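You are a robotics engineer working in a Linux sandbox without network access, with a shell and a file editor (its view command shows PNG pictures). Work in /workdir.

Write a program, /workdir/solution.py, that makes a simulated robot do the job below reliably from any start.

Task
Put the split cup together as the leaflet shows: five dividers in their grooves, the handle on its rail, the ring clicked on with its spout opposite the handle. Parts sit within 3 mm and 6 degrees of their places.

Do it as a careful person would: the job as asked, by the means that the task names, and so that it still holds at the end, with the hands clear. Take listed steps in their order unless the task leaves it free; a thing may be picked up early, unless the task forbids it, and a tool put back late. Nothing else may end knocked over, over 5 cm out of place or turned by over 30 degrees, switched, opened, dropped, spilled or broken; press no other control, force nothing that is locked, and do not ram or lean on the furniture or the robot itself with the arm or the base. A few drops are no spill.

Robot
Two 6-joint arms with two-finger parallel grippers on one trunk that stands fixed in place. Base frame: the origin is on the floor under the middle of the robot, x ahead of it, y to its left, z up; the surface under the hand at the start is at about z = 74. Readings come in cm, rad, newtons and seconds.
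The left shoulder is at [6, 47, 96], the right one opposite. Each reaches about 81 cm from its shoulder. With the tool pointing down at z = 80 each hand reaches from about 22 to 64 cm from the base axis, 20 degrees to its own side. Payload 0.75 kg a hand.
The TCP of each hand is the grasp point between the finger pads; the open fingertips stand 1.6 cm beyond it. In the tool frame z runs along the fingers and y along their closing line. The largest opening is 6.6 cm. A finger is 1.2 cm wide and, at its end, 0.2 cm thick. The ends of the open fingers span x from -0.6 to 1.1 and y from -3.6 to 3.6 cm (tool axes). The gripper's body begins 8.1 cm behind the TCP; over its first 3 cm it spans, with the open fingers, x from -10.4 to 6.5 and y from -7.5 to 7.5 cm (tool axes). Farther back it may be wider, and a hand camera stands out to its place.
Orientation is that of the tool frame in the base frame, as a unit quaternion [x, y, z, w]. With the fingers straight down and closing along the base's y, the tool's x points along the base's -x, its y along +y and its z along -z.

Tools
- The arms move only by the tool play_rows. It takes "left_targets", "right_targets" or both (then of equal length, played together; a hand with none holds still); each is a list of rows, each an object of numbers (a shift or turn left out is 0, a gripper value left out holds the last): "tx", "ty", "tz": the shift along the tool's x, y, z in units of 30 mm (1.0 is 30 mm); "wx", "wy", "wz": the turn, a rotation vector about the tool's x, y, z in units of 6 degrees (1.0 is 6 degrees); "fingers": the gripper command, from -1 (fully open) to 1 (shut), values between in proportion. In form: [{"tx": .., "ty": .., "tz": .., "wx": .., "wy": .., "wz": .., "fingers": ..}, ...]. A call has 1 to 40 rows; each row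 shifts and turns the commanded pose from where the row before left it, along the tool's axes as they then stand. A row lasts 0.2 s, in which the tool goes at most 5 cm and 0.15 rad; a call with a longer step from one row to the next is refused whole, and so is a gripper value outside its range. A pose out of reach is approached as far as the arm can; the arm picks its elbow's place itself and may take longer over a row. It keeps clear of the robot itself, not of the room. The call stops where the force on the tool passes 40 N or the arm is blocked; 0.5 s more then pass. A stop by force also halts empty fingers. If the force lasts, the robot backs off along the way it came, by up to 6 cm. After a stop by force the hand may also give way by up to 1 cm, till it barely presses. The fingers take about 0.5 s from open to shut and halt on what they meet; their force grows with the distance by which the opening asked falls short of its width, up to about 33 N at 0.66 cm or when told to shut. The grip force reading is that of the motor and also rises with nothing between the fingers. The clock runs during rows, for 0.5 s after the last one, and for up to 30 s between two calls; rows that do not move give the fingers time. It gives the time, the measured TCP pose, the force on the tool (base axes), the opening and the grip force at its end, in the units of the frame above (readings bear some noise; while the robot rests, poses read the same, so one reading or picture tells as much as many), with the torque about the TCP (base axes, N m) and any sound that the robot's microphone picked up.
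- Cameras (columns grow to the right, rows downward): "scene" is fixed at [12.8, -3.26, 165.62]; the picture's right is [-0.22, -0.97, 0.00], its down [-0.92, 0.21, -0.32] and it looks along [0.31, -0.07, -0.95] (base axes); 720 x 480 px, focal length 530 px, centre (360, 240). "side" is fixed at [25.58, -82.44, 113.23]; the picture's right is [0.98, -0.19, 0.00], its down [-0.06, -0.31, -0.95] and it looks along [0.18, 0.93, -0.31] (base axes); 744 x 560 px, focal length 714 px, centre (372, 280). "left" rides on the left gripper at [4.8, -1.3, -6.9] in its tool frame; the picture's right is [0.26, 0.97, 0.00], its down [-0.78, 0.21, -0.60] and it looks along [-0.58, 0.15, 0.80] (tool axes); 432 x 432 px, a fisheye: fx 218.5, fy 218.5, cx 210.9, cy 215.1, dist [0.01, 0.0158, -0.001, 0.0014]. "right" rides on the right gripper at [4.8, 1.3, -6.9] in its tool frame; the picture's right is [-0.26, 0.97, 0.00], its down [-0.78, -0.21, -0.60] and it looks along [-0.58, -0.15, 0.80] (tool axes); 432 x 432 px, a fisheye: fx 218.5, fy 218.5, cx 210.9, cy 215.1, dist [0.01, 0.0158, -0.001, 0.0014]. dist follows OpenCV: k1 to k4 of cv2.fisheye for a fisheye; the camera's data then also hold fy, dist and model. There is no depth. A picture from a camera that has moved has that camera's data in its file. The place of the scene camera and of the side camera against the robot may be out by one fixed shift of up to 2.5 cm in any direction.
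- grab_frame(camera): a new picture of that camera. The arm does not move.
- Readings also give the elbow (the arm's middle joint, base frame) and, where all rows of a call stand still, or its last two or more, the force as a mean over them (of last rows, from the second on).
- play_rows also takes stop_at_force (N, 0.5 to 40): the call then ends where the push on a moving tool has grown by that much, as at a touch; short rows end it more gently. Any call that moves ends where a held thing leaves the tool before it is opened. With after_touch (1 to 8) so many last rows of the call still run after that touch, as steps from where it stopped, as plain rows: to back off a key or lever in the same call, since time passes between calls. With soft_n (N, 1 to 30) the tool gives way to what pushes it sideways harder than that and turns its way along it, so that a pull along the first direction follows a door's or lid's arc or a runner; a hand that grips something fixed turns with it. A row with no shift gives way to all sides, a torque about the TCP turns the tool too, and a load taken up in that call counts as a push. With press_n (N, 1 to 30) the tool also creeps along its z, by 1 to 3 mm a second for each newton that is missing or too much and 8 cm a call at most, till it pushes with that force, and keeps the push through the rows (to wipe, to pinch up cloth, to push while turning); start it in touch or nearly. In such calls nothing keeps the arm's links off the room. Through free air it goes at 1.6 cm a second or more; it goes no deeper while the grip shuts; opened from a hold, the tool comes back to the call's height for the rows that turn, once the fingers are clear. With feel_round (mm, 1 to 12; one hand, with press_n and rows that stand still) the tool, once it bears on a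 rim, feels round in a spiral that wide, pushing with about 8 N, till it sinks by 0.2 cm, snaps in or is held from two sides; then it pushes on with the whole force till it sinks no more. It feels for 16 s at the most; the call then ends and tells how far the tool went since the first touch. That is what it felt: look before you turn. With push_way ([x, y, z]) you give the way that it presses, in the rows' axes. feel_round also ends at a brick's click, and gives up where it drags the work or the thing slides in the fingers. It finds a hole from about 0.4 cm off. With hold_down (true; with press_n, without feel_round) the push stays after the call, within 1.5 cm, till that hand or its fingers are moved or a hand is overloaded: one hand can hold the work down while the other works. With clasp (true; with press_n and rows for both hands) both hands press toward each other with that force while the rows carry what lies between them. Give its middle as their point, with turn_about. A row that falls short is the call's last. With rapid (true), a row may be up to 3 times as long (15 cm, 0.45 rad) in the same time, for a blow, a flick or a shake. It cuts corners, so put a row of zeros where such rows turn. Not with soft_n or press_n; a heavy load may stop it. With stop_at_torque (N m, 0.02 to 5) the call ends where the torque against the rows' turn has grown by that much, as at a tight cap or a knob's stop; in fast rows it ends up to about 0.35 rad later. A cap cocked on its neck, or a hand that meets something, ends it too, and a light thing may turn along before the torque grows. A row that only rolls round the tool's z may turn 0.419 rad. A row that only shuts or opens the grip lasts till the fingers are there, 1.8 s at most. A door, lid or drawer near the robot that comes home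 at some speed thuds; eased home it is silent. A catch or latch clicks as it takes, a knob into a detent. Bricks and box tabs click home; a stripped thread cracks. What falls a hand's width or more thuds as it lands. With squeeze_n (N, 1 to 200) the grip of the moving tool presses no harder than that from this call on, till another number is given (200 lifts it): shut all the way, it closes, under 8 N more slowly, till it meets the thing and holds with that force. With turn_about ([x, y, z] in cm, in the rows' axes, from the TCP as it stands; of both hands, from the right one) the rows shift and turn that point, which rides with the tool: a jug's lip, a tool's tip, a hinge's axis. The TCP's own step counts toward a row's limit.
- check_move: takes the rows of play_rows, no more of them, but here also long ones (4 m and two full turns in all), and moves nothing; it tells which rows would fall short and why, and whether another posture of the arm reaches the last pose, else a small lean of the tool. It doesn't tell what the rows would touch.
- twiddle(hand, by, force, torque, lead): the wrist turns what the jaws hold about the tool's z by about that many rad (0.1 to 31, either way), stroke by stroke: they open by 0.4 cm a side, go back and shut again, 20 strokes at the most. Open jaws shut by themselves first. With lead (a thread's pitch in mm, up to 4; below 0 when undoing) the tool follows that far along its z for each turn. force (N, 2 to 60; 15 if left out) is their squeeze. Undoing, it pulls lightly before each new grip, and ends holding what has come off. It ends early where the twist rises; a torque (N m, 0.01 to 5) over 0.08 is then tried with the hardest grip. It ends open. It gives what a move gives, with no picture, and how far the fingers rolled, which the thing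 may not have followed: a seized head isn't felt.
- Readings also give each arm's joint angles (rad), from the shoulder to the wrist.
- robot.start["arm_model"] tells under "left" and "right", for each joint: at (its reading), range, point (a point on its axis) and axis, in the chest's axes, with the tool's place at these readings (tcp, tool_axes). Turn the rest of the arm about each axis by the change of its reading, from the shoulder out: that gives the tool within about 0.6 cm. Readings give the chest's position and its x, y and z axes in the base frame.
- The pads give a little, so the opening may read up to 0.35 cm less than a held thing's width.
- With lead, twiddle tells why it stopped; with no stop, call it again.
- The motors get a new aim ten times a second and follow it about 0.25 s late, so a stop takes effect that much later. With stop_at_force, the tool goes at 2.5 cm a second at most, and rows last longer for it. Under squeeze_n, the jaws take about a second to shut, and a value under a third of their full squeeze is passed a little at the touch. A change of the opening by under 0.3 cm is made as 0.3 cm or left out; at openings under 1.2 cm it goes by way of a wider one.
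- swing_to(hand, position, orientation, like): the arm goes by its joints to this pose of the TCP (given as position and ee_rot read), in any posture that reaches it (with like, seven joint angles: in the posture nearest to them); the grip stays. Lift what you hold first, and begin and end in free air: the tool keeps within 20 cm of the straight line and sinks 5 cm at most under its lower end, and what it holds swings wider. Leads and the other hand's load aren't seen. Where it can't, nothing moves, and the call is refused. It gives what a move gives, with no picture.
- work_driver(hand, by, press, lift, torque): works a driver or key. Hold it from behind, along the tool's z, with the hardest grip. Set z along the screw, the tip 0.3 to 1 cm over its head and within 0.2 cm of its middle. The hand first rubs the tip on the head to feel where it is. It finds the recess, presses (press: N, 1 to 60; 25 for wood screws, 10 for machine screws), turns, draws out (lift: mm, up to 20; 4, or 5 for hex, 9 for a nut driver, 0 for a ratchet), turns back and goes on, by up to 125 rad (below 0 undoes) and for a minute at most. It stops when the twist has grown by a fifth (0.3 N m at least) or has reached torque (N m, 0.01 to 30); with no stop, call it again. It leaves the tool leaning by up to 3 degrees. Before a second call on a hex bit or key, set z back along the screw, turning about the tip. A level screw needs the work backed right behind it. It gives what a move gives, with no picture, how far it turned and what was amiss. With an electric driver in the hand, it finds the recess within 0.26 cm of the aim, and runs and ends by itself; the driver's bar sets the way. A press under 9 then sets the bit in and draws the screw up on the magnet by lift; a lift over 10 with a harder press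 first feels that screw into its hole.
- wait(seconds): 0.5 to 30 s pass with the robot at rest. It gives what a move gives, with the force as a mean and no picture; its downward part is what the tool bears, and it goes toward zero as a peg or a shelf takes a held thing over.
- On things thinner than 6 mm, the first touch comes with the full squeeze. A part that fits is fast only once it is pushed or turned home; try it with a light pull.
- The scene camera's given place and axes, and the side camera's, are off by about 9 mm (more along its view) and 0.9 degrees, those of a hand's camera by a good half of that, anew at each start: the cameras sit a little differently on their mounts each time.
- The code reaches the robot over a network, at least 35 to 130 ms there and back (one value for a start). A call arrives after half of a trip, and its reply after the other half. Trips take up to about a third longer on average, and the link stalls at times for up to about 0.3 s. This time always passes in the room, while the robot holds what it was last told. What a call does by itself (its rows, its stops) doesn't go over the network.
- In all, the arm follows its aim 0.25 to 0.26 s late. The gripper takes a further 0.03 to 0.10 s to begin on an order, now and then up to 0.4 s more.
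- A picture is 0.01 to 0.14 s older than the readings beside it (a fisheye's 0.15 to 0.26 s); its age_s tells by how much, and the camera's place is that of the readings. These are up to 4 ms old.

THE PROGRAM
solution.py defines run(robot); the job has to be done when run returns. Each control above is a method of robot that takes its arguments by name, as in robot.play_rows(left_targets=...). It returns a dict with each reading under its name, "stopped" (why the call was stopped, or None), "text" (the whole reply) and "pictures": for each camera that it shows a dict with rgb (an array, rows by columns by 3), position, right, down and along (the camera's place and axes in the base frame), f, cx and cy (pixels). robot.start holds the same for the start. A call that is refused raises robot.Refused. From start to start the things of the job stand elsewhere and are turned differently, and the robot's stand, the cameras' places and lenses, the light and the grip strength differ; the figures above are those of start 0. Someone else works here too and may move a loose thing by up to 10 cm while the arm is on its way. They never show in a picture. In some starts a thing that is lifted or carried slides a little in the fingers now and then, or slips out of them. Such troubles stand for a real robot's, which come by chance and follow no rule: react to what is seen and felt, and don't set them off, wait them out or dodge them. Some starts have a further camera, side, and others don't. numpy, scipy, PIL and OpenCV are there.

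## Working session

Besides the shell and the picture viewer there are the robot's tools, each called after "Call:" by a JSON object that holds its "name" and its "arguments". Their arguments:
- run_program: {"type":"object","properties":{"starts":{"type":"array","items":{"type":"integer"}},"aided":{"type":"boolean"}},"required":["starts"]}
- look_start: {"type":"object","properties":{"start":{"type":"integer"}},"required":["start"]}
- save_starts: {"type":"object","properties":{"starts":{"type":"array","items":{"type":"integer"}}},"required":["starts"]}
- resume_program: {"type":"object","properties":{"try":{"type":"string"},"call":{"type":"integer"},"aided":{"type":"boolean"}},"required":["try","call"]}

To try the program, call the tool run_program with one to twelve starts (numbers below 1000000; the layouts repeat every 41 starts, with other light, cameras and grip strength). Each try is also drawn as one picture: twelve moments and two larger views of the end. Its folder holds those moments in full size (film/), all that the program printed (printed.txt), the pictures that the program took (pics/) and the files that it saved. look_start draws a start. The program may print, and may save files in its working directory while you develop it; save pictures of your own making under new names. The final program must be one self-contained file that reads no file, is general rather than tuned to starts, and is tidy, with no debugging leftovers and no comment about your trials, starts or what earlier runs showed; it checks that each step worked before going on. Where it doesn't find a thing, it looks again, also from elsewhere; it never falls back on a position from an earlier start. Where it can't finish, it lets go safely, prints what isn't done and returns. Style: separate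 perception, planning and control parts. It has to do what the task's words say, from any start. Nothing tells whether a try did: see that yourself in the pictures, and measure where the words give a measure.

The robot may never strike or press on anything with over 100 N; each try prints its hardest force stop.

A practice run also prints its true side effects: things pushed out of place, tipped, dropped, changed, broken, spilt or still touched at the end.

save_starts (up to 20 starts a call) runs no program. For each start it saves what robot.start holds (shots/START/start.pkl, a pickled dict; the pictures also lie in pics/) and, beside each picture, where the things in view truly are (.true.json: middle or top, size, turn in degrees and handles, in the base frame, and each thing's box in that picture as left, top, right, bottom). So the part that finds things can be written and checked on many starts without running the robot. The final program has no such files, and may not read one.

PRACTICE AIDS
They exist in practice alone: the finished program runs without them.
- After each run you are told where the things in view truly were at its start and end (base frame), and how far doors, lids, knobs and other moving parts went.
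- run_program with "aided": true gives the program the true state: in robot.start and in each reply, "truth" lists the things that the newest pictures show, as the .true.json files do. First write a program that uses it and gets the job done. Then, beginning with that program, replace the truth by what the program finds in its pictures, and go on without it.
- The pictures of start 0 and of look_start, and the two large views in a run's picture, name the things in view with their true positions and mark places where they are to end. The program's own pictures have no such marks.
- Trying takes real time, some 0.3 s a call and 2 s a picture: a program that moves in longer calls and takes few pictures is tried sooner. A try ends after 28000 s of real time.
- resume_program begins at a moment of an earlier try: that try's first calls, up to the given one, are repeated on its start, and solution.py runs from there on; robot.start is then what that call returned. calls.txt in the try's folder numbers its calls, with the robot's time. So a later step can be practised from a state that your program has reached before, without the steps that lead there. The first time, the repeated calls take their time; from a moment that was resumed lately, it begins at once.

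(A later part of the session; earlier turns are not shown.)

```bash
cd /workdir; ls; ls src dev; wc -l src/*; cat src/00_geometry.py src/10_models.py
```

```text
dev
pics
runs
shots
solution.py
src
start0
view
dev:
__pycache__
build.py
c1.py
cm0.pkl
cm16.pkl
cm3.pkl
cm5.pkl
crop.py
cupM.pkl
cupviews.pkl
cupviews2.pkl
data0.py
f1.py
f2.pkl
f2.py
f3.pkl
f3.py
f4.py
g1.py
geo.py
h_data.py
h_settle.py
handle.pkl
kin0.py
lib0.py
m1.py
m2.py
m3.py
m4.py
m5.py
m6.py
r1.pkl
r1.py
r2.py
refine.py
ring.pkl
sheet.py
sol.py
t.py
tab.py
viz.py

src:
00_geometry.py
10_models.py
20_perception.py
30_kinematics.py
50_control.py
  183 src/00_geometry.py
   89 src/10_models.py
  362 src/20_perception.py
  145 src/30_kinematics.py
  116 src/50_control.py
  895 total
"""Puts the split cup together: five dividers, then the handle, then the spout ring.

Every part is located by fitting its known shape to the outlines in the hand cameras' pictures.
The same fits calibrate the arms as the job goes on.  Lengths are in cm, angles in rad.
"""
import itertools
from dataclasses import dataclass

import cv2
import numpy as np
from scipy.optimize import least_squares
from scipy.spatial import ConvexHull
from scipy.spatial.transform import Rotation

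# ======================================================================================
# Geometry
# ======================================================================================

DEG = np.pi / 180
X, Y, Z = np.eye(3)


def frame(rotation=None, position=(0, 0, 0)):
    """A 4 x 4 pose."""
    pose = np.eye(4)
    if rotation is not None:
        pose[:3, :3] = rotation
    pose[:3, 3] = position
    return pose


def shift(x=0.0, y=0.0, z=0.0):
    return frame(None, (x, y, z))


def turn(axis, angle):
    return frame(Rotation.from_rotvec(axis * angle).as_matrix())


def upright(x, y, z, yaw):
    return shift(x, y, z) @ turn(Z, yaw)


def inverse(pose):
    return frame(pose[:3, :3].T, -pose[:3, :3].T @ pose[:3, 3])


def apply(pose, points):
    return np.asarray(points, float) @ pose[:3, :3].T + pose[:3, 3]


def from_twist(twist):
    """A pose from a shift and a rotation vector."""
    return frame(Rotation.from_rotvec(twist[3:]).as_matrix(), twist[:3])


def to_twist(pose):
    return np.r_[pose[:3, 3], Rotation.from_matrix(pose[:3, :3]).as_rotvec()]


def yaw_of(pose):
    return np.arctan2(pose[1, 0], pose[0, 0])


def lean_of(pose):
    return np.arccos(np.clip(pose[2, 2], -1, 1))


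def wrap(angle):
    return (angle + np.pi) % (2 * np.pi) - np.pi


def norm(vectors):
    return np.linalg.norm(vectors, axis=-1)


def unit(vectors):
    return vectors / np.maximum(norm(vectors), 1e-9)[..., None]


def soft_step(value, middle, width):
    """Rises from 0 to 1 round the middle; a negative width makes it fall."""
    return 0.5 + 0.5 * np.tanh((value - middle) / width)


class Convex:
    """A convex solid, given by its corners."""

    def __init__(self, corners):
        self.corners = np.asarray(corners, float)
        faces = ConvexHull(self.corners).equations
        self.planes = faces[np.unique(faces.round(4) + 0.0, axis=0, return_index=True)[1]]

    def depth(self, origin, rays):
        """How far each ray runs before it enters the solid; infinite if it misses."""
        slope = rays @ self.planes[:, :3].T
        slope[np.abs(slope) < 1e-9] = 1e-9
        run = -(self.planes[:, :3] @ origin + self.planes[:, 3]) / slope
        enter = np.where(slope < 0, run, 0).max(-1).clip(0)
        leave = np.where(slope > 0, run, np.inf).min(-1)
        return np.where(enter < leave, enter, np.inf)

    def holds(self, points):
        return (points @ self.planes[:, :3].T + self.planes[:, 3] < 0).all(-1)

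    def edges(self, spacing):
        """Points along the edges, and the edges' directions there."""
        on_face = np.abs(self.corners @ self.planes[:, :3].T + self.planes[:, 3]) < 1e-3
        points, tangents = [], []
        for i, j in itertools.combinations(range(len(self.corners)), 2):
            if (on_face[i] & on_face[j]).sum() >= 2:
                span = self.corners[j] - self.corners[i]
                count = max(1, round(norm(span) / spacing))
                points.append(self.corners[i] + np.outer((np.arange(count) + 0.5) / count, span))
                tangents.append(np.tile(unit(span), (count, 1)))
        return np.vstack(points), np.vstack(tangents)


def box(xs, ys, zs):
    return Convex(list(itertools.product(xs, ys, zs)))


def circle(radius, height, spacing):
    """Points of a level circle, and its directions there."""
    angles = np.linspace(0, 2 * np.pi, round(2 * np.pi * radius / spacing), endpoint=False)
    cos, sin = np.cos(angles), np.sin(angles)
    return np.c_[radius * cos, radius * sin, np.full_like(cos, height)], np.c_[-sin, cos, 0 * cos]


class Tube:
    """An upright hollow cylinder round the z axis."""

    def __init__(self, inner, outer, bottom, top):
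        self.inner, self.outer, self.bottom, self.top = inner, outer, bottom, top
        self.corners = np.vstack([circle(outer, z, 2.0)[0] for z in (bottom, top)])

    def depth(self, origin, rays):
        flat = np.maximum((rays[..., :2] ** 2).sum(-1), 1e-12)
        nearest = -(rays[..., :2] @ origin[:2]) / flat
        miss = origin[:2] @ origin[:2] - flat * nearest ** 2
        outer, inner = (np.sqrt(np.maximum(r * r - miss, 0) / flat) for r in (self.outer, self.inner))
        rise = np.where(np.abs(rays[..., 2]) < 1e-9, 1e-9, rays[..., 2])
        ends = (self.bottom - origin[2]) / rise, (self.top - origin[2]) / rise
        enter = np.maximum(np.minimum(*ends), nearest - outer).clip(0)
        leave = np.minimum(np.maximum(*ends), nearest + outer)
        enter = np.where(np.abs(enter - nearest) < inner, nearest + inner, enter)
        return np.where(enter < leave, enter, np.inf)

    def holds(self, points):
        radius, height = norm(points[:, :2]), points[:, 2]
        return (self.inner < radius) & (radius < self.outer) & (self.bottom < height) & (height < self.top)

    def edges(self, spacing):
        rims = [circle(r, z, spacing) for r in (self.inner, self.outer) if r for z in (self.bottom, self.top)]
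        return np.vstack([rim[0] for rim in rims]), np.vstack([rim[1] for rim in rims])


class Shape:
    """A rigid thing of one colour, made of solids.  Fits turn it about its pivot."""

    def __init__(self, colour, solids, pivot=(0, 0, 0), spacing=0.25):
        self.colour, self.solids, self.pivot = colour, solids, np.asarray(pivot, float)
        self.corners = np.vstack([solid.corners for solid in solids])
        self.low, self.high = self.corners.min(0), self.corners.max(0)
        edges = [solid.edges(spacing) for solid in solids]
        self.points, self.tangents = (np.vstack(column) for column in zip(*edges))

    def filling(self, heights, spacing):
        """Points of a grid that lie inside the shape."""
        steps = spacing * np.arange(-20, 21)
        grid = np.array(list(itertools.product(steps, steps, heights)))
        return grid[np.any([solid.holds(grid) for solid in self.solids], axis=0)]

    def depth(self, pose, rays):
        """Depth along rays from the origin of the frame in which the shape has this pose."""
        origin, local = inverse(pose)[:3, 3], rays @ pose[:3, :3]
        near = norm(np.cross((self.low + self.high) / 2 - origin, local)) < norm(self.high - self.low) / 2
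        depth = np.full(near.shape, np.inf)
        if near.any():
            depth[near] = np.min([solid.depth(origin, local[near]) for solid in self.solids], axis=0)
        return depth


# ======================================================================================
# Shapes of the parts and of the hand
# ======================================================================================

TABLE = 74.0
CUP_RADIUS, CUP_BORE, CUP_HEIGHT, CUP_FLOOR = 5.1, 4.85, 8.5, 0.3
DIVIDER_HEIGHT, DIVIDER_THICKNESS = 7.9, 0.22
DIVIDER_WIDTH = {"blue": 9.5, "yellow": 8.8, "red": 6.6}
GROOVE_OFFSET = {"blue": 0.0, "yellow": 1.72, "red": 3.33}
RIB_END = {"blue": 4.08, "yellow": 3.72, "red": 2.68}
GROOVES = [("blue", 0), ("yellow", 1), ("yellow", -1), ("red", 1), ("red", -1)]    # in the leaflet's order
RACK_PITCH, RACK_FLOOR, RACK_HEIGHT = 4.2, 0.6, 2.2
RACK_SLOTS = [("blue", 0), ("yellow", 2), ("yellow", -2), ("red", 1), ("red", -1)]
HANDLE_HEIGHT, RAIL_TOP = 5.8, 7.3
RING_SKIRT, RING_TOP = 1.05, 2.7
HANDLE_SEAT = shift(7.7, 0, 1.2)                    # places in the cup, whose x axis points to its rail
RING_SEAT = shift(0, 0, CUP_HEIGHT - 0.85)
BOTH = (1, -1)


def divider_seat(colour, side):
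    return shift(0, side * GROOVE_OFFSET[colour], CUP_FLOOR)


def make_divider(colour):
    half = DIVIDER_WIDTH[colour] / 2
    plate = box((-half, half), (-DIVIDER_THICKNESS / 2, DIVIDER_THICKNESS / 2), (0, DIVIDER_HEIGHT))
    return Shape(colour, [plate], (0, 0, DIVIDER_HEIGHT / 2))


def make_rail():
    return [box((5.0, 6.4), (-1.2, 1.2), (0, 1.2)), box((5.0, 5.65), (-0.4, 0.4), (1.2, 7.0)),
            box((5.65, 5.95), (-0.75, 0.75), (1.2, RAIL_TOP))]


def make_cup():
    solids = [Tube(CUP_BORE, CUP_RADIUS, 0, CUP_HEIGHT), Tube(0, CUP_BORE, 0, CUP_FLOOR)] + make_rail()
    for (colour, side), end in itertools.product(GROOVES, BOTH):
        y = side * GROOVE_OFFSET[colour]
        solids.append(box((end * RIB_END[colour], end * DIVIDER_WIDTH[colour] / 2), (y - 0.45, y + 0.45), (0, 7.8)))
    return Shape("white", solids, (0, 0, CUP_HEIGHT), spacing=2.0)


def make_handle():
    tall, loop = (0, HANDLE_HEIGHT), (-0.86, 0.86)
    solids = [box((-1.65, -1.32), (-1.2, 1.2), tall), box((1.4, 2.48), loop, (0, 5.77)),
              box((-1.32, 1.4), loop, (0, 0.6)), box((-1.32, 1.4), loop, (4.87, 5.77))]
    for side in BOTH:
        solids += [box((-2.5, -1.65), (0.82 * side, 1.2 * side), tall),
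                   box((-2.5, -2.16), (0.46 * side, 0.82 * side), tall)]
    return Shape("teal", solids, (0, 0, HANDLE_HEIGHT / 2), spacing=0.2)


def make_ring():
    top = RING_SKIRT
    solids = [Tube(5.2, 5.45, 0, top - 0.05), Tube(4.565, 5.45, top - 0.05, top),
              box((-0.59, 0.59), (-5, 5), (top - 0.05, top + 0.02)), box((-0.54, 0.54), (-1.53, 1.53), (top, 2.67)),
              Convex([(x, y * side, z - sink) for x, y, z in ((-7.18, 1.1, 1.83), (-4.6, 2.4, top))
                      for side in BOTH for sink in (0, 0.2)])]
    posts = [(-2.39, 4.83, top), (-4.77, 2.44, top), (-7.35, 1.05, 1.6)]
    for side, wall in itertools.product(BOTH, (posts[:2], posts[1:])):
        solids.append(Convex([(x + 0.2 * inner, (y - 0.27 * inner) * side, z)
                              for x, y, foot in wall for z in (foot, 2.42) for inner in (0, 1)]))
    return Shape("teal", solids, (0, 0, top))


def make_fingers(gap):
    """Both fingers in the tool's frame; only the lines of their tips are used for fitting."""
    def solid(profile, side, thickness):
        return Convex([(x, side * (gap / 2 + 0.099 * (1.59 - z) + outer * thickness(z)), z)
                       for x, z in profile for outer in (0, 1)])

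    wedge = [(0.92, 1.59), (-0.08, 1.59), (-2.71, -5.7), (2.37, -5.7)]
    knuckle = circle(0.87, 0, 0.55)[0][:, :2] + (1.97, -5.05)
    root = [(2.3, -5.7), (-2.0, -5.7), (-2.0, -8.1), (2.3, -8.1)]
    solids = [solid(wedge, side, lambda z: 0.135 + 0.316 * (1.59 - z)) for side in BOTH]
    solids += [solid(profile, side, lambda z: 1.9) for profile in (knuckle, root) for side in BOTH]
    fingers = Shape("black", solids, (4.79, 0, -6.94), spacing=0.15)
    tips = fingers.points[:, 2] > -4.0
    fingers.points, fingers.tangents = fingers.points[tips], fingers.tangents[tips]
    return fingers


CUP, HANDLE, RING = make_cup(), make_handle(), make_ring()
RAIL = Shape("white", make_rail())
RACK = Shape("wood", [box((-3, 3), (-10.5, 10.5), (0, RACK_HEIGHT))], spacing=2.0)
DIVIDERS = {colour: make_divider(colour) for colour in DIVIDER_WIDTH}
```

```bash
cd /workdir; cat src/20_perception.py
```

```text
# ======================================================================================
# Perception
# ======================================================================================

WOOD_TINT = np.array([0.22, -0.36])     # log(red / green), log(blue / green) of the table top
BLACK_LEVEL = 12.0
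DISC = cv2.getStructuringElement(cv2.MORPH_ELLIPSE, (13, 13))


def tint_of(rgb):
    logs = np.log(rgb + BLACK_LEVEL)
    return np.stack([logs[..., 0] - logs[..., 1], logs[..., 2] - logs[..., 1]], -1)


class Picture:
    """A camera picture with its lens, its colours balanced so that the table looks standard."""

    def __init__(self, data, pose, gains=(1, 1, 1)):
        self.pose = pose
        self.focal, self.centre = np.array([data["f"], data.get("fy", data["f"])]), np.array([data["cx"], data["cy"]])
        self.fisheye = np.asarray(data["dist"], float) if data.get("model") == "fisheye" else None
        self.rgb = cv2.GaussianBlur(data["rgb"] * np.float32(gains), (0, 0), 0.6)
        self.blockers = []              # (shape, pose in the camera's frame) of what hides things
        self._maps = {}

    def _stretch(self, angle):
        return np.polyval(np.r_[self.fisheye[::-1], 1], angle * angle)

    def project(self, points):
        """Pixels of points given in the camera's frame."""
        if self.fisheye is None:
            return points[..., :2] / np.maximum(points[..., 2:], 1e-3) * self.focal + self.centre
        radius = norm(points[..., :2]) + 1e-9
        angle = np.arctan2(radius, points[..., 2])
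        return points[..., :2] * (angle * self._stretch(angle) / radius)[..., None] * self.focal + self.centre

    def rays(self, pixels):
        flat = (pixels - self.centre) / self.focal
        if self.fisheye is None:
            return unit(np.concatenate([flat, np.ones_like(flat[..., :1])], -1))
        angle = radius = norm(flat) + 1e-9
        for _ in range(8):
            angle = radius / self._stretch(angle)
        return np.concatenate([flat * (np.sin(angle) / radius)[..., None], np.cos(angle)[..., None]], -1)

    def on_level(self, pixels, height):
        """Where the pixels' rays meet a level plane, in the base frame."""
        rays, origin = self.rays(pixels) @ self.pose[:3, :3].T, self.pose[:3, 3]
        return origin + rays * ((height - origin[2]) / np.minimum(rays[..., 2:], -0.05))

    def inside(self, pixels, margin=4):
        size = np.array(self.rgb.shape[1::-1])
        within = ((pixels > margin) & (pixels < size - 1 - margin)).all(-1)
        if self.fisheye is not None:
            within &= norm((pixels - self.centre) / self.focal) < 1.07
        return within

    def nearest_blocker(self, rays):
        depths = [shape.depth(pose, rays) for shape, pose in self.blockers]
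        return np.min(depths + [np.full(rays.shape[:-1], np.inf)], axis=0)

    def pixel_grid(self, step):
        height, width = self.rgb.shape[:2]
        return np.stack(np.meshgrid(np.arange(0, width, step), np.arange(0, height, step)), -1).astype(float)

    def table_gains(self):
        """Channel gains that give the table top its standard colour."""
        pixels = self.pixel_grid(3)
        spots, rgb = self.on_level(pixels, TABLE), self.rgb[::3, ::3]
        chosen = self.inside(pixels) & (np.abs(spots[..., 0] - 42) < 16) & (np.abs(spots[..., 1]) < 45)
        chosen &= (rgb[..., 0] > 0.4 * np.percentile(rgb[..., 0], 85)) & (tint_of(rgb)[..., 1] < -0.15)
        if chosen.sum() < 200:
            return np.ones(3)
        green = 150.0
        standard = (green + BLACK_LEVEL) * np.exp([WOOD_TINT[0], 0, WOOD_TINT[1]]) - BLACK_LEVEL
        return standard / np.median(rgb[chosen], axis=0)

    def likeness(self, colour):
        """For each pixel, from 0 to 1, how much it looks like this colour."""
        if not self._maps:
            red, blue = np.moveaxis(tint_of(self.rgb), -1, 0)
            light, pale = self.rgb.max(-1), self.rgb.min(-1)
            lit = soft_step(light, 32, 8)
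            self._maps = {
                "teal": soft_step(red, -0.12, -0.15) * soft_step(blue, 0.33, -0.1) * lit,
                "blue": soft_step(blue, 0.16, 0.14) * lit,
                "red": soft_step(red, 0.6, 0.15) * lit,
                "yellow": soft_step(blue, -0.8, -0.2) * soft_step(red, 0.6, -0.1) * lit,
                "white": soft_step(blue, -0.24, 0.06) * soft_step(blue, 0.25, -0.06)
                * soft_step(np.abs(red), 0.25, -0.06) * soft_step(light, 70, 15),
                "wood": soft_step(np.abs(blue - WOOD_TINT[1] + 0.1), 0.27, -0.04)
                * soft_step(np.abs(red - WOOD_TINT[0]), 0.16, -0.04) * soft_step(light, 75, 10),
                "black": soft_step(light, 70, -20),
                "pale": pale,
                "rim": soft_step(np.log(pale + 20) - np.log(cv2.morphologyEx(pale, cv2.MORPH_OPEN, DISC) + 20), 0.2, 0.1)
                * soft_step(blue, -0.3, 0.08),
            }
        return self._maps[colour]


def sample(image, pixels):
    """The image at fractional pixels, which come as a 2-D array of points."""
    pixels = pixels.astype(np.float32)
    return cv2.remap(image, pixels[..., 0], pixels[..., 1], cv2.INTER_CUBIC, borderMode=cv2.BORDER_REPLICATE)


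@dataclass
class Traces:
    """Points on lines of a shape, as the picture would show them."""
    points: np.ndarray
    pixels: np.ndarray
    normals: np.ndarray

    def __getitem__(self, chosen):
        return Traces(self.points[chosen], self.pixels[chosen], self.normals[chosen])

    def __len__(self):
        return len(self.points)

    def across(self, offsets):
        """Pixels at these distances across each line."""
        return self.pixels[:, None] + np.atleast_2d(offsets)[..., None] * self.normals[:, None]


def trace(picture, shape, pose, points, tangents, margin=3.0):
    """The points of a shape that nothing hides; its pose is given in the camera's frame."""
    spots = apply(pose, points)
    pixels = picture.project(spots)
    along = picture.project(apply(pose, points + 0.01 * tangents)) - pixels
    lines = Traces(points, pixels, unit(along[:, ::-1]) * [1, -1])
    end_on = norm(along) < 0.0012 * picture.focal[0] / norm(spots)
    lines = lines[picture.inside(pixels) & ~end_on & (shape.depth(pose, unit(spots)) > norm(spots) - 0.08)]
    free = picture.nearest_blocker(picture.rays(lines.across([-margin, 0, margin]))).min(1)
    return lines[free > norm(apply(pose, lines.points)) - 0.1]


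def outline(picture, shape, pose, stride=1):
    """The visible outline of a shape, with normals that point out of it."""
    lines = trace(picture, shape, pose, shape.points[::stride], shape.tangents[::stride])
    covered = np.isfinite(shape.depth(pose, picture.rays(lines.across([-2.5, -0.3, 0.3, 2.5]))))
    ahead, behind = ~covered[:, 2:].any(1), ~covered[:, :2].any(1)
    lines.normals[behind] *= -1
    return lines[ahead != behind]


@dataclass
class Cues:
    """For each traced point, places across its line where the picture shows such a line."""
    lines: Traces
    offsets: np.ndarray
    scores: np.ndarray
    noise: float = 1.0


SCAN_STEP = 0.5


def scan_offsets(reach):
    return np.arange(-reach - SCAN_STEP, reach + 1.5 * SCAN_STEP, SCAN_STEP)


def peaks(lines, offsets, response, score, noise=1.0):
    """The local maxima of a response across each line, to a fraction of a pixel."""
    before, here, after = response[:, :-2], response[:, 1:-1], response[:, 2:]
    is_peak = (here > before) & (here >= after)
    fraction = 0.5 * (before - after) / np.minimum(before - 2 * here + after, -1e-9)
    return Cues(lines, offsets[1:-1] + SCAN_STEP * fraction.clip(-1, 1), is_peak * score[:, 1:-1], noise)


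def outline_cues(picture, shape, pose, reach):
    """Places where the shape's colour ends."""
    lines = outline(picture, shape, pose)
    if not len(lines):
        return []
    offsets, likeness = scan_offsets(reach), picture.likeness(shape.colour)
    change = norm(sample(picture.rgb, lines.across(offsets + 0.6)) - sample(picture.rgb, lines.across(offsets - 0.6)))
    ending = sample(likeness, lines.across(offsets - 1.4)) - sample(likeness, lines.across(offsets + 1.8))
    return [peaks(lines, offsets, change, soft_step(ending, 0.25, 0.15) * change / (change + 8))]


def rim_cues(picture, pose, reach):
    """Places where the cup's bright rim ends, on its outside and on its inside."""
    offsets, pale, found = scan_offsets(reach), picture.likeness("pale"), []
    for radius, outward in ((CUP_RADIUS, 1.01), (CUP_BORE, 0.99)):
        lines = trace(picture, CUP, pose, *circle(radius, CUP_HEIGHT, 0.3))
        if len(lines):
            away = picture.project(apply(pose, lines.points * [outward, outward, 1])) - lines.pixels
            lines.normals *= np.sign((away * lines.normals).sum(1))[:, None]
            drop = sample(pale, lines.across(offsets - 0.6)) - sample(pale, lines.across(offsets + 0.6))
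            on_rim = sample(picture.likeness("rim"), lines.across(offsets - 1.2))
            found.append(peaks(lines, offsets, drop, on_rim * drop.clip(0) / (np.abs(drop) + 10)))
    return found


def groove_points(grooves):
    return np.array([(end * RIB_END[colour], side * GROOVE_OFFSET[colour], z)
                     for colour, side in grooves for end in BOTH for z in np.arange(3.0, 7.5, 0.4)]).reshape(-1, 3)


def faces_camera(points, pose):
    """Which groove points the camera sees from the front; only there does a groove show as a dark line."""
    toward = inverse(pose)[:3, 3] - points
    ahead = -toward[:, 0] * np.sign(points[:, 0])
    return ahead > np.maximum(1.3 * np.abs(toward[:, 1]), 0.2 * toward[:, 2])


def groove_depth(picture, middles, sides):
    """How much darker the picture is at the middles than to both sides."""
    shade = picture.likeness("pale")
    return np.log((sample(shade, middles + sides) + 20) * (sample(shade, middles - sides) + 20)) / 2 \
        - np.log(sample(shade, middles) + 20)


def groove_cues(picture, pose, reach, grooves):
    points = groove_points(grooves)
    points = points[faces_camera(points, pose)]
    lines = trace(picture, CUP, pose, points, np.tile(Z, (len(points), 1)))
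    if not len(lines):
        return []
    offsets = scan_offsets(reach)
    rib = ((picture.project(apply(pose, lines.points + 0.27 * Y)) - lines.pixels) * lines.normals).sum(1)
    depth = groove_depth(picture, lines.across(offsets), (rib[:, None] * lines.normals)[:, None])
    return [peaks(lines, offsets, depth, depth.clip(0) / (np.abs(depth) + 0.08), noise=1.5)]


def cup_cues(picture, pose, reach, empty_grooves, parts):
    """The cup's rim, its empty grooves and the outlines of the parts that it holds."""
    others = picture.blockers
    placed = [(shape, pose @ seat) for shape, seat in parts]
    picture.blockers = others + placed
    found = rim_cues(picture, pose, reach) + groove_cues(picture, pose, reach, empty_grooves)
    for index, (shape, seat) in enumerate(parts):
        picture.blockers = others + [(CUP, pose)] + placed[:index] + placed[index + 1:]
        for cues in outline_cues(picture, shape, pose @ seat, reach):
            cues.lines.points, cues.noise = apply(seat, cues.lines.points), 2.0
            found.append(cues)
    picture.blockers = others
    return found


CUP_WALL = Shape("white", CUP.solids[:1])
CUP_YAWS = np.arange(360) * DEG


def cup_yaw_votes(picture, pose, empty_grooves, parts):
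    """For each further turn of a cup whose rim is known: the evidence of its inside, and that of its rail."""
    def seen(points):
        spots = np.array([apply(pose @ turn(Z, yaw), points) for yaw in CUP_YAWS])
        pixels, rays = picture.project(spots), unit(spots)
        free = np.minimum(CUP_WALL.depth(pose, rays), picture.nearest_blocker(rays)) > norm(spots) - 0.1
        return pixels, free & picture.inside(pixels)

    inside = np.zeros(len(CUP_YAWS))
    if empty_grooves:
        points = groove_points(empty_grooves)
        pixels, visible = seen(points)
        visible &= np.array([faces_camera(points, pose @ turn(Z, yaw)) for yaw in CUP_YAWS])
        depth = groove_depth(picture, pixels, seen(points + 0.27 * Y)[0] - pixels)
        inside += (np.tanh(depth / 0.15) * visible).sum(1) / 20
    for shape, seat in parts:
        if shape in DIVIDERS.values():
            pixels, visible = seen(apply(seat, shape.filling([DIVIDER_HEIGHT - 0.1], 0.5)))
            inside += (sample(picture.likeness(shape.colour), pixels) * visible).sum(1) / 8
    tops = [(x, y, 1.2) for x in (6.05, 6.25) for y in np.arange(-1, 1.1, 0.25)]
    tops += [(5.8, y, z) for y in np.arange(-0.6, 0.7, 0.2) for z in (4.0, 5.5, 7.0)]
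    pixels, visible = seen(np.array(tops))
    unlike_wood = sample(1 - picture.likeness("wood"), pixels) * visible
    beside = np.maximum(np.roll(unlike_wood, 25, 0), np.roll(unlike_wood, -25, 0))
    visible &= np.roll(visible, 25, 0) | np.roll(visible, -25, 0)
    return inside, ((unlike_wood - beside - 0.15) * visible).sum(1) / len(tops)


def candidates(picture, marks, centre, radius, yaw_step=10 * DEG, count=6):
    """Upright poses on the table, best first, at which a thing's marks fall on their colours.

    marks: pairs of a colour and points, at a few heights, inside the thing.
    """
    cell = 0.25
    pad = int(max(norm(points[:, :2]).max() for _, points in marks) / cell) + 2
    size = 2 * int(radius / cell) + 1
    steps = cell * (np.arange(size + 2 * pad) - size // 2 - pad)
    ground = np.stack(np.meshgrid(steps + centre[0], steps + centre[1], [TABLE], indexing="ij"), -1)[:, :, 0]
    layers = {}
    for colour, height in {(colour, z) for colour, points in marks for z in points[:, 2]}:
        pixels = picture.project(apply(inverse(picture.pose), ground + height * Z))
        shown = np.maximum(picture.likeness(colour), 0.3 * picture.likeness("black"))
        layer = np.where(picture.inside(pixels), sample(shown, pixels), np.float32(0.25))
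        layers[colour, height] = cv2.GaussianBlur(layer + cv2.dilate(layer, np.ones((3, 3))), (0, 0), 0.8) / 2
    yaws = np.arange(0, 2 * np.pi - 1e-6, yaw_step)
    scores = np.zeros((len(yaws), size, size), np.float32)
    for score, yaw in zip(scores, yaws):
        for colour, points in marks:
            for (i, j), height in zip(np.rint(apply(turn(Z, yaw), points)[:, :2] / cell).astype(int) + pad, points[:, 2]):
                score += layers[colour, height][i:i + size, j:j + size]
    scores /= sum(len(points) for _, points in marks)
    found = []
    for _ in range(count):
        k, i, j = np.unravel_index(scores.argmax(), scores.shape)
        found.append((float(scores[k, i, j]), upright(*ground[i + pad, j + pad], yaws[k])))
        scores[np.abs(wrap(yaws - yaws[k])) < 35 * DEG, max(i - 10, 0):i + 11, max(j - 10, 0):j + 11] = 0
    return found


CUP_MARKS = [("rim", circle((CUP_RADIUS + CUP_BORE) / 2, CUP_HEIGHT, 0.4)[0])]
HANDLE_MARKS = [("teal", HANDLE.filling([0.3, 2.0, 3.7, 5.5], 0.48))]
RING_MARKS = [("teal", RING.filling([1.02, 1.5], 0.55))]


def rack_marks(slots):
    return [(colour, DIVIDERS[colour].filling([4.0, 6.0, 7.6], 1.0) + (0, RACK_PITCH * slot, RACK_FLOOR))
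            for colour, slot in slots]


@dataclass
class Fit:
    """A shape's pose in the camera's frame, and how well the picture bears it out."""
    pose: np.ndarray
    information: np.ndarray     # inverse covariance of a twist about the pivot, from the picture alone
    support: float              # share of the expected lines that were found
    count: int                  # number of points found


def fit(picture, shape, guess, slack, reach=8.0, cues=None, prior=None):
    """Moves a shape from a guess till its lines lie on the picture's.

    slack: the standard deviations of the prior pose (the guess, unless given), as a twist about the pivot.
    """
    pivot, pose = shift(*shape.pivot), guess
    prior = guess if prior is None else prior
    stiffness = np.diag(np.asarray(slack, float) ** -2.0)
    result = Fit(guess, np.zeros((6, 6)), 0.0, 0)
    for stage_reach in [r for r in (reach, reach / 2) if r > 3] + [3.0, 2.0]:
        found = cues(picture, pose, stage_reach) if cues else outline_cues(picture, shape, pose, stage_reach)
        if not found:
            return result
        points, pixels, normals = (np.vstack([getattr(c.lines, key) for c in found])
                                   for key in ("points", "pixels", "normals"))
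        offsets, scores = np.vstack([c.offsets for c in found]), np.vstack([c.scores for c in found])
        noise = np.concatenate([np.full(len(c.lines), c.noise) for c in found])
        rows = np.arange(len(points))

        def across(trial):
            return ((picture.project(apply(trial, points)) - pixels) * normals).sum(1)

        for spread in np.geomspace(stage_reach * 0.7, max(0.6, stage_reach / 6), 6):
            now = across(pose)
            rating = scores * np.exp(-0.25 * ((offsets - now[:, None]) / spread) ** 2)
            best = rating.argmax(1)
            error = offsets[rows, best] - now
            weight = scores[rows, best] / (1 + (error / spread) ** 2) ** 2 / noise ** 2
            slope = np.stack([across(pose @ pivot @ from_twist(1e-4 * axis) @ inverse(pivot)) - now
                              for axis in np.eye(6)], 1) / 1e-4
            information = slope.T @ (slope * weight[:, None]) / (2 * spread) ** 2
            pull = slope.T @ (weight * error) / (2 * spread) ** 2
            strain = to_twist(inverse(prior @ pivot) @ pose @ pivot)
            step = np.linalg.solve(information + stiffness, pull - stiffness @ strain)
            pose = pose @ pivot @ from_twist(step) @ inverse(pivot)
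        hits = (scores[rows, best] > 0.2) & (np.abs(error) < 1.2)
        result = Fit(pose, information, float(np.average(hits, weights=noise ** -2)), int(hits.sum()))
    return result
```

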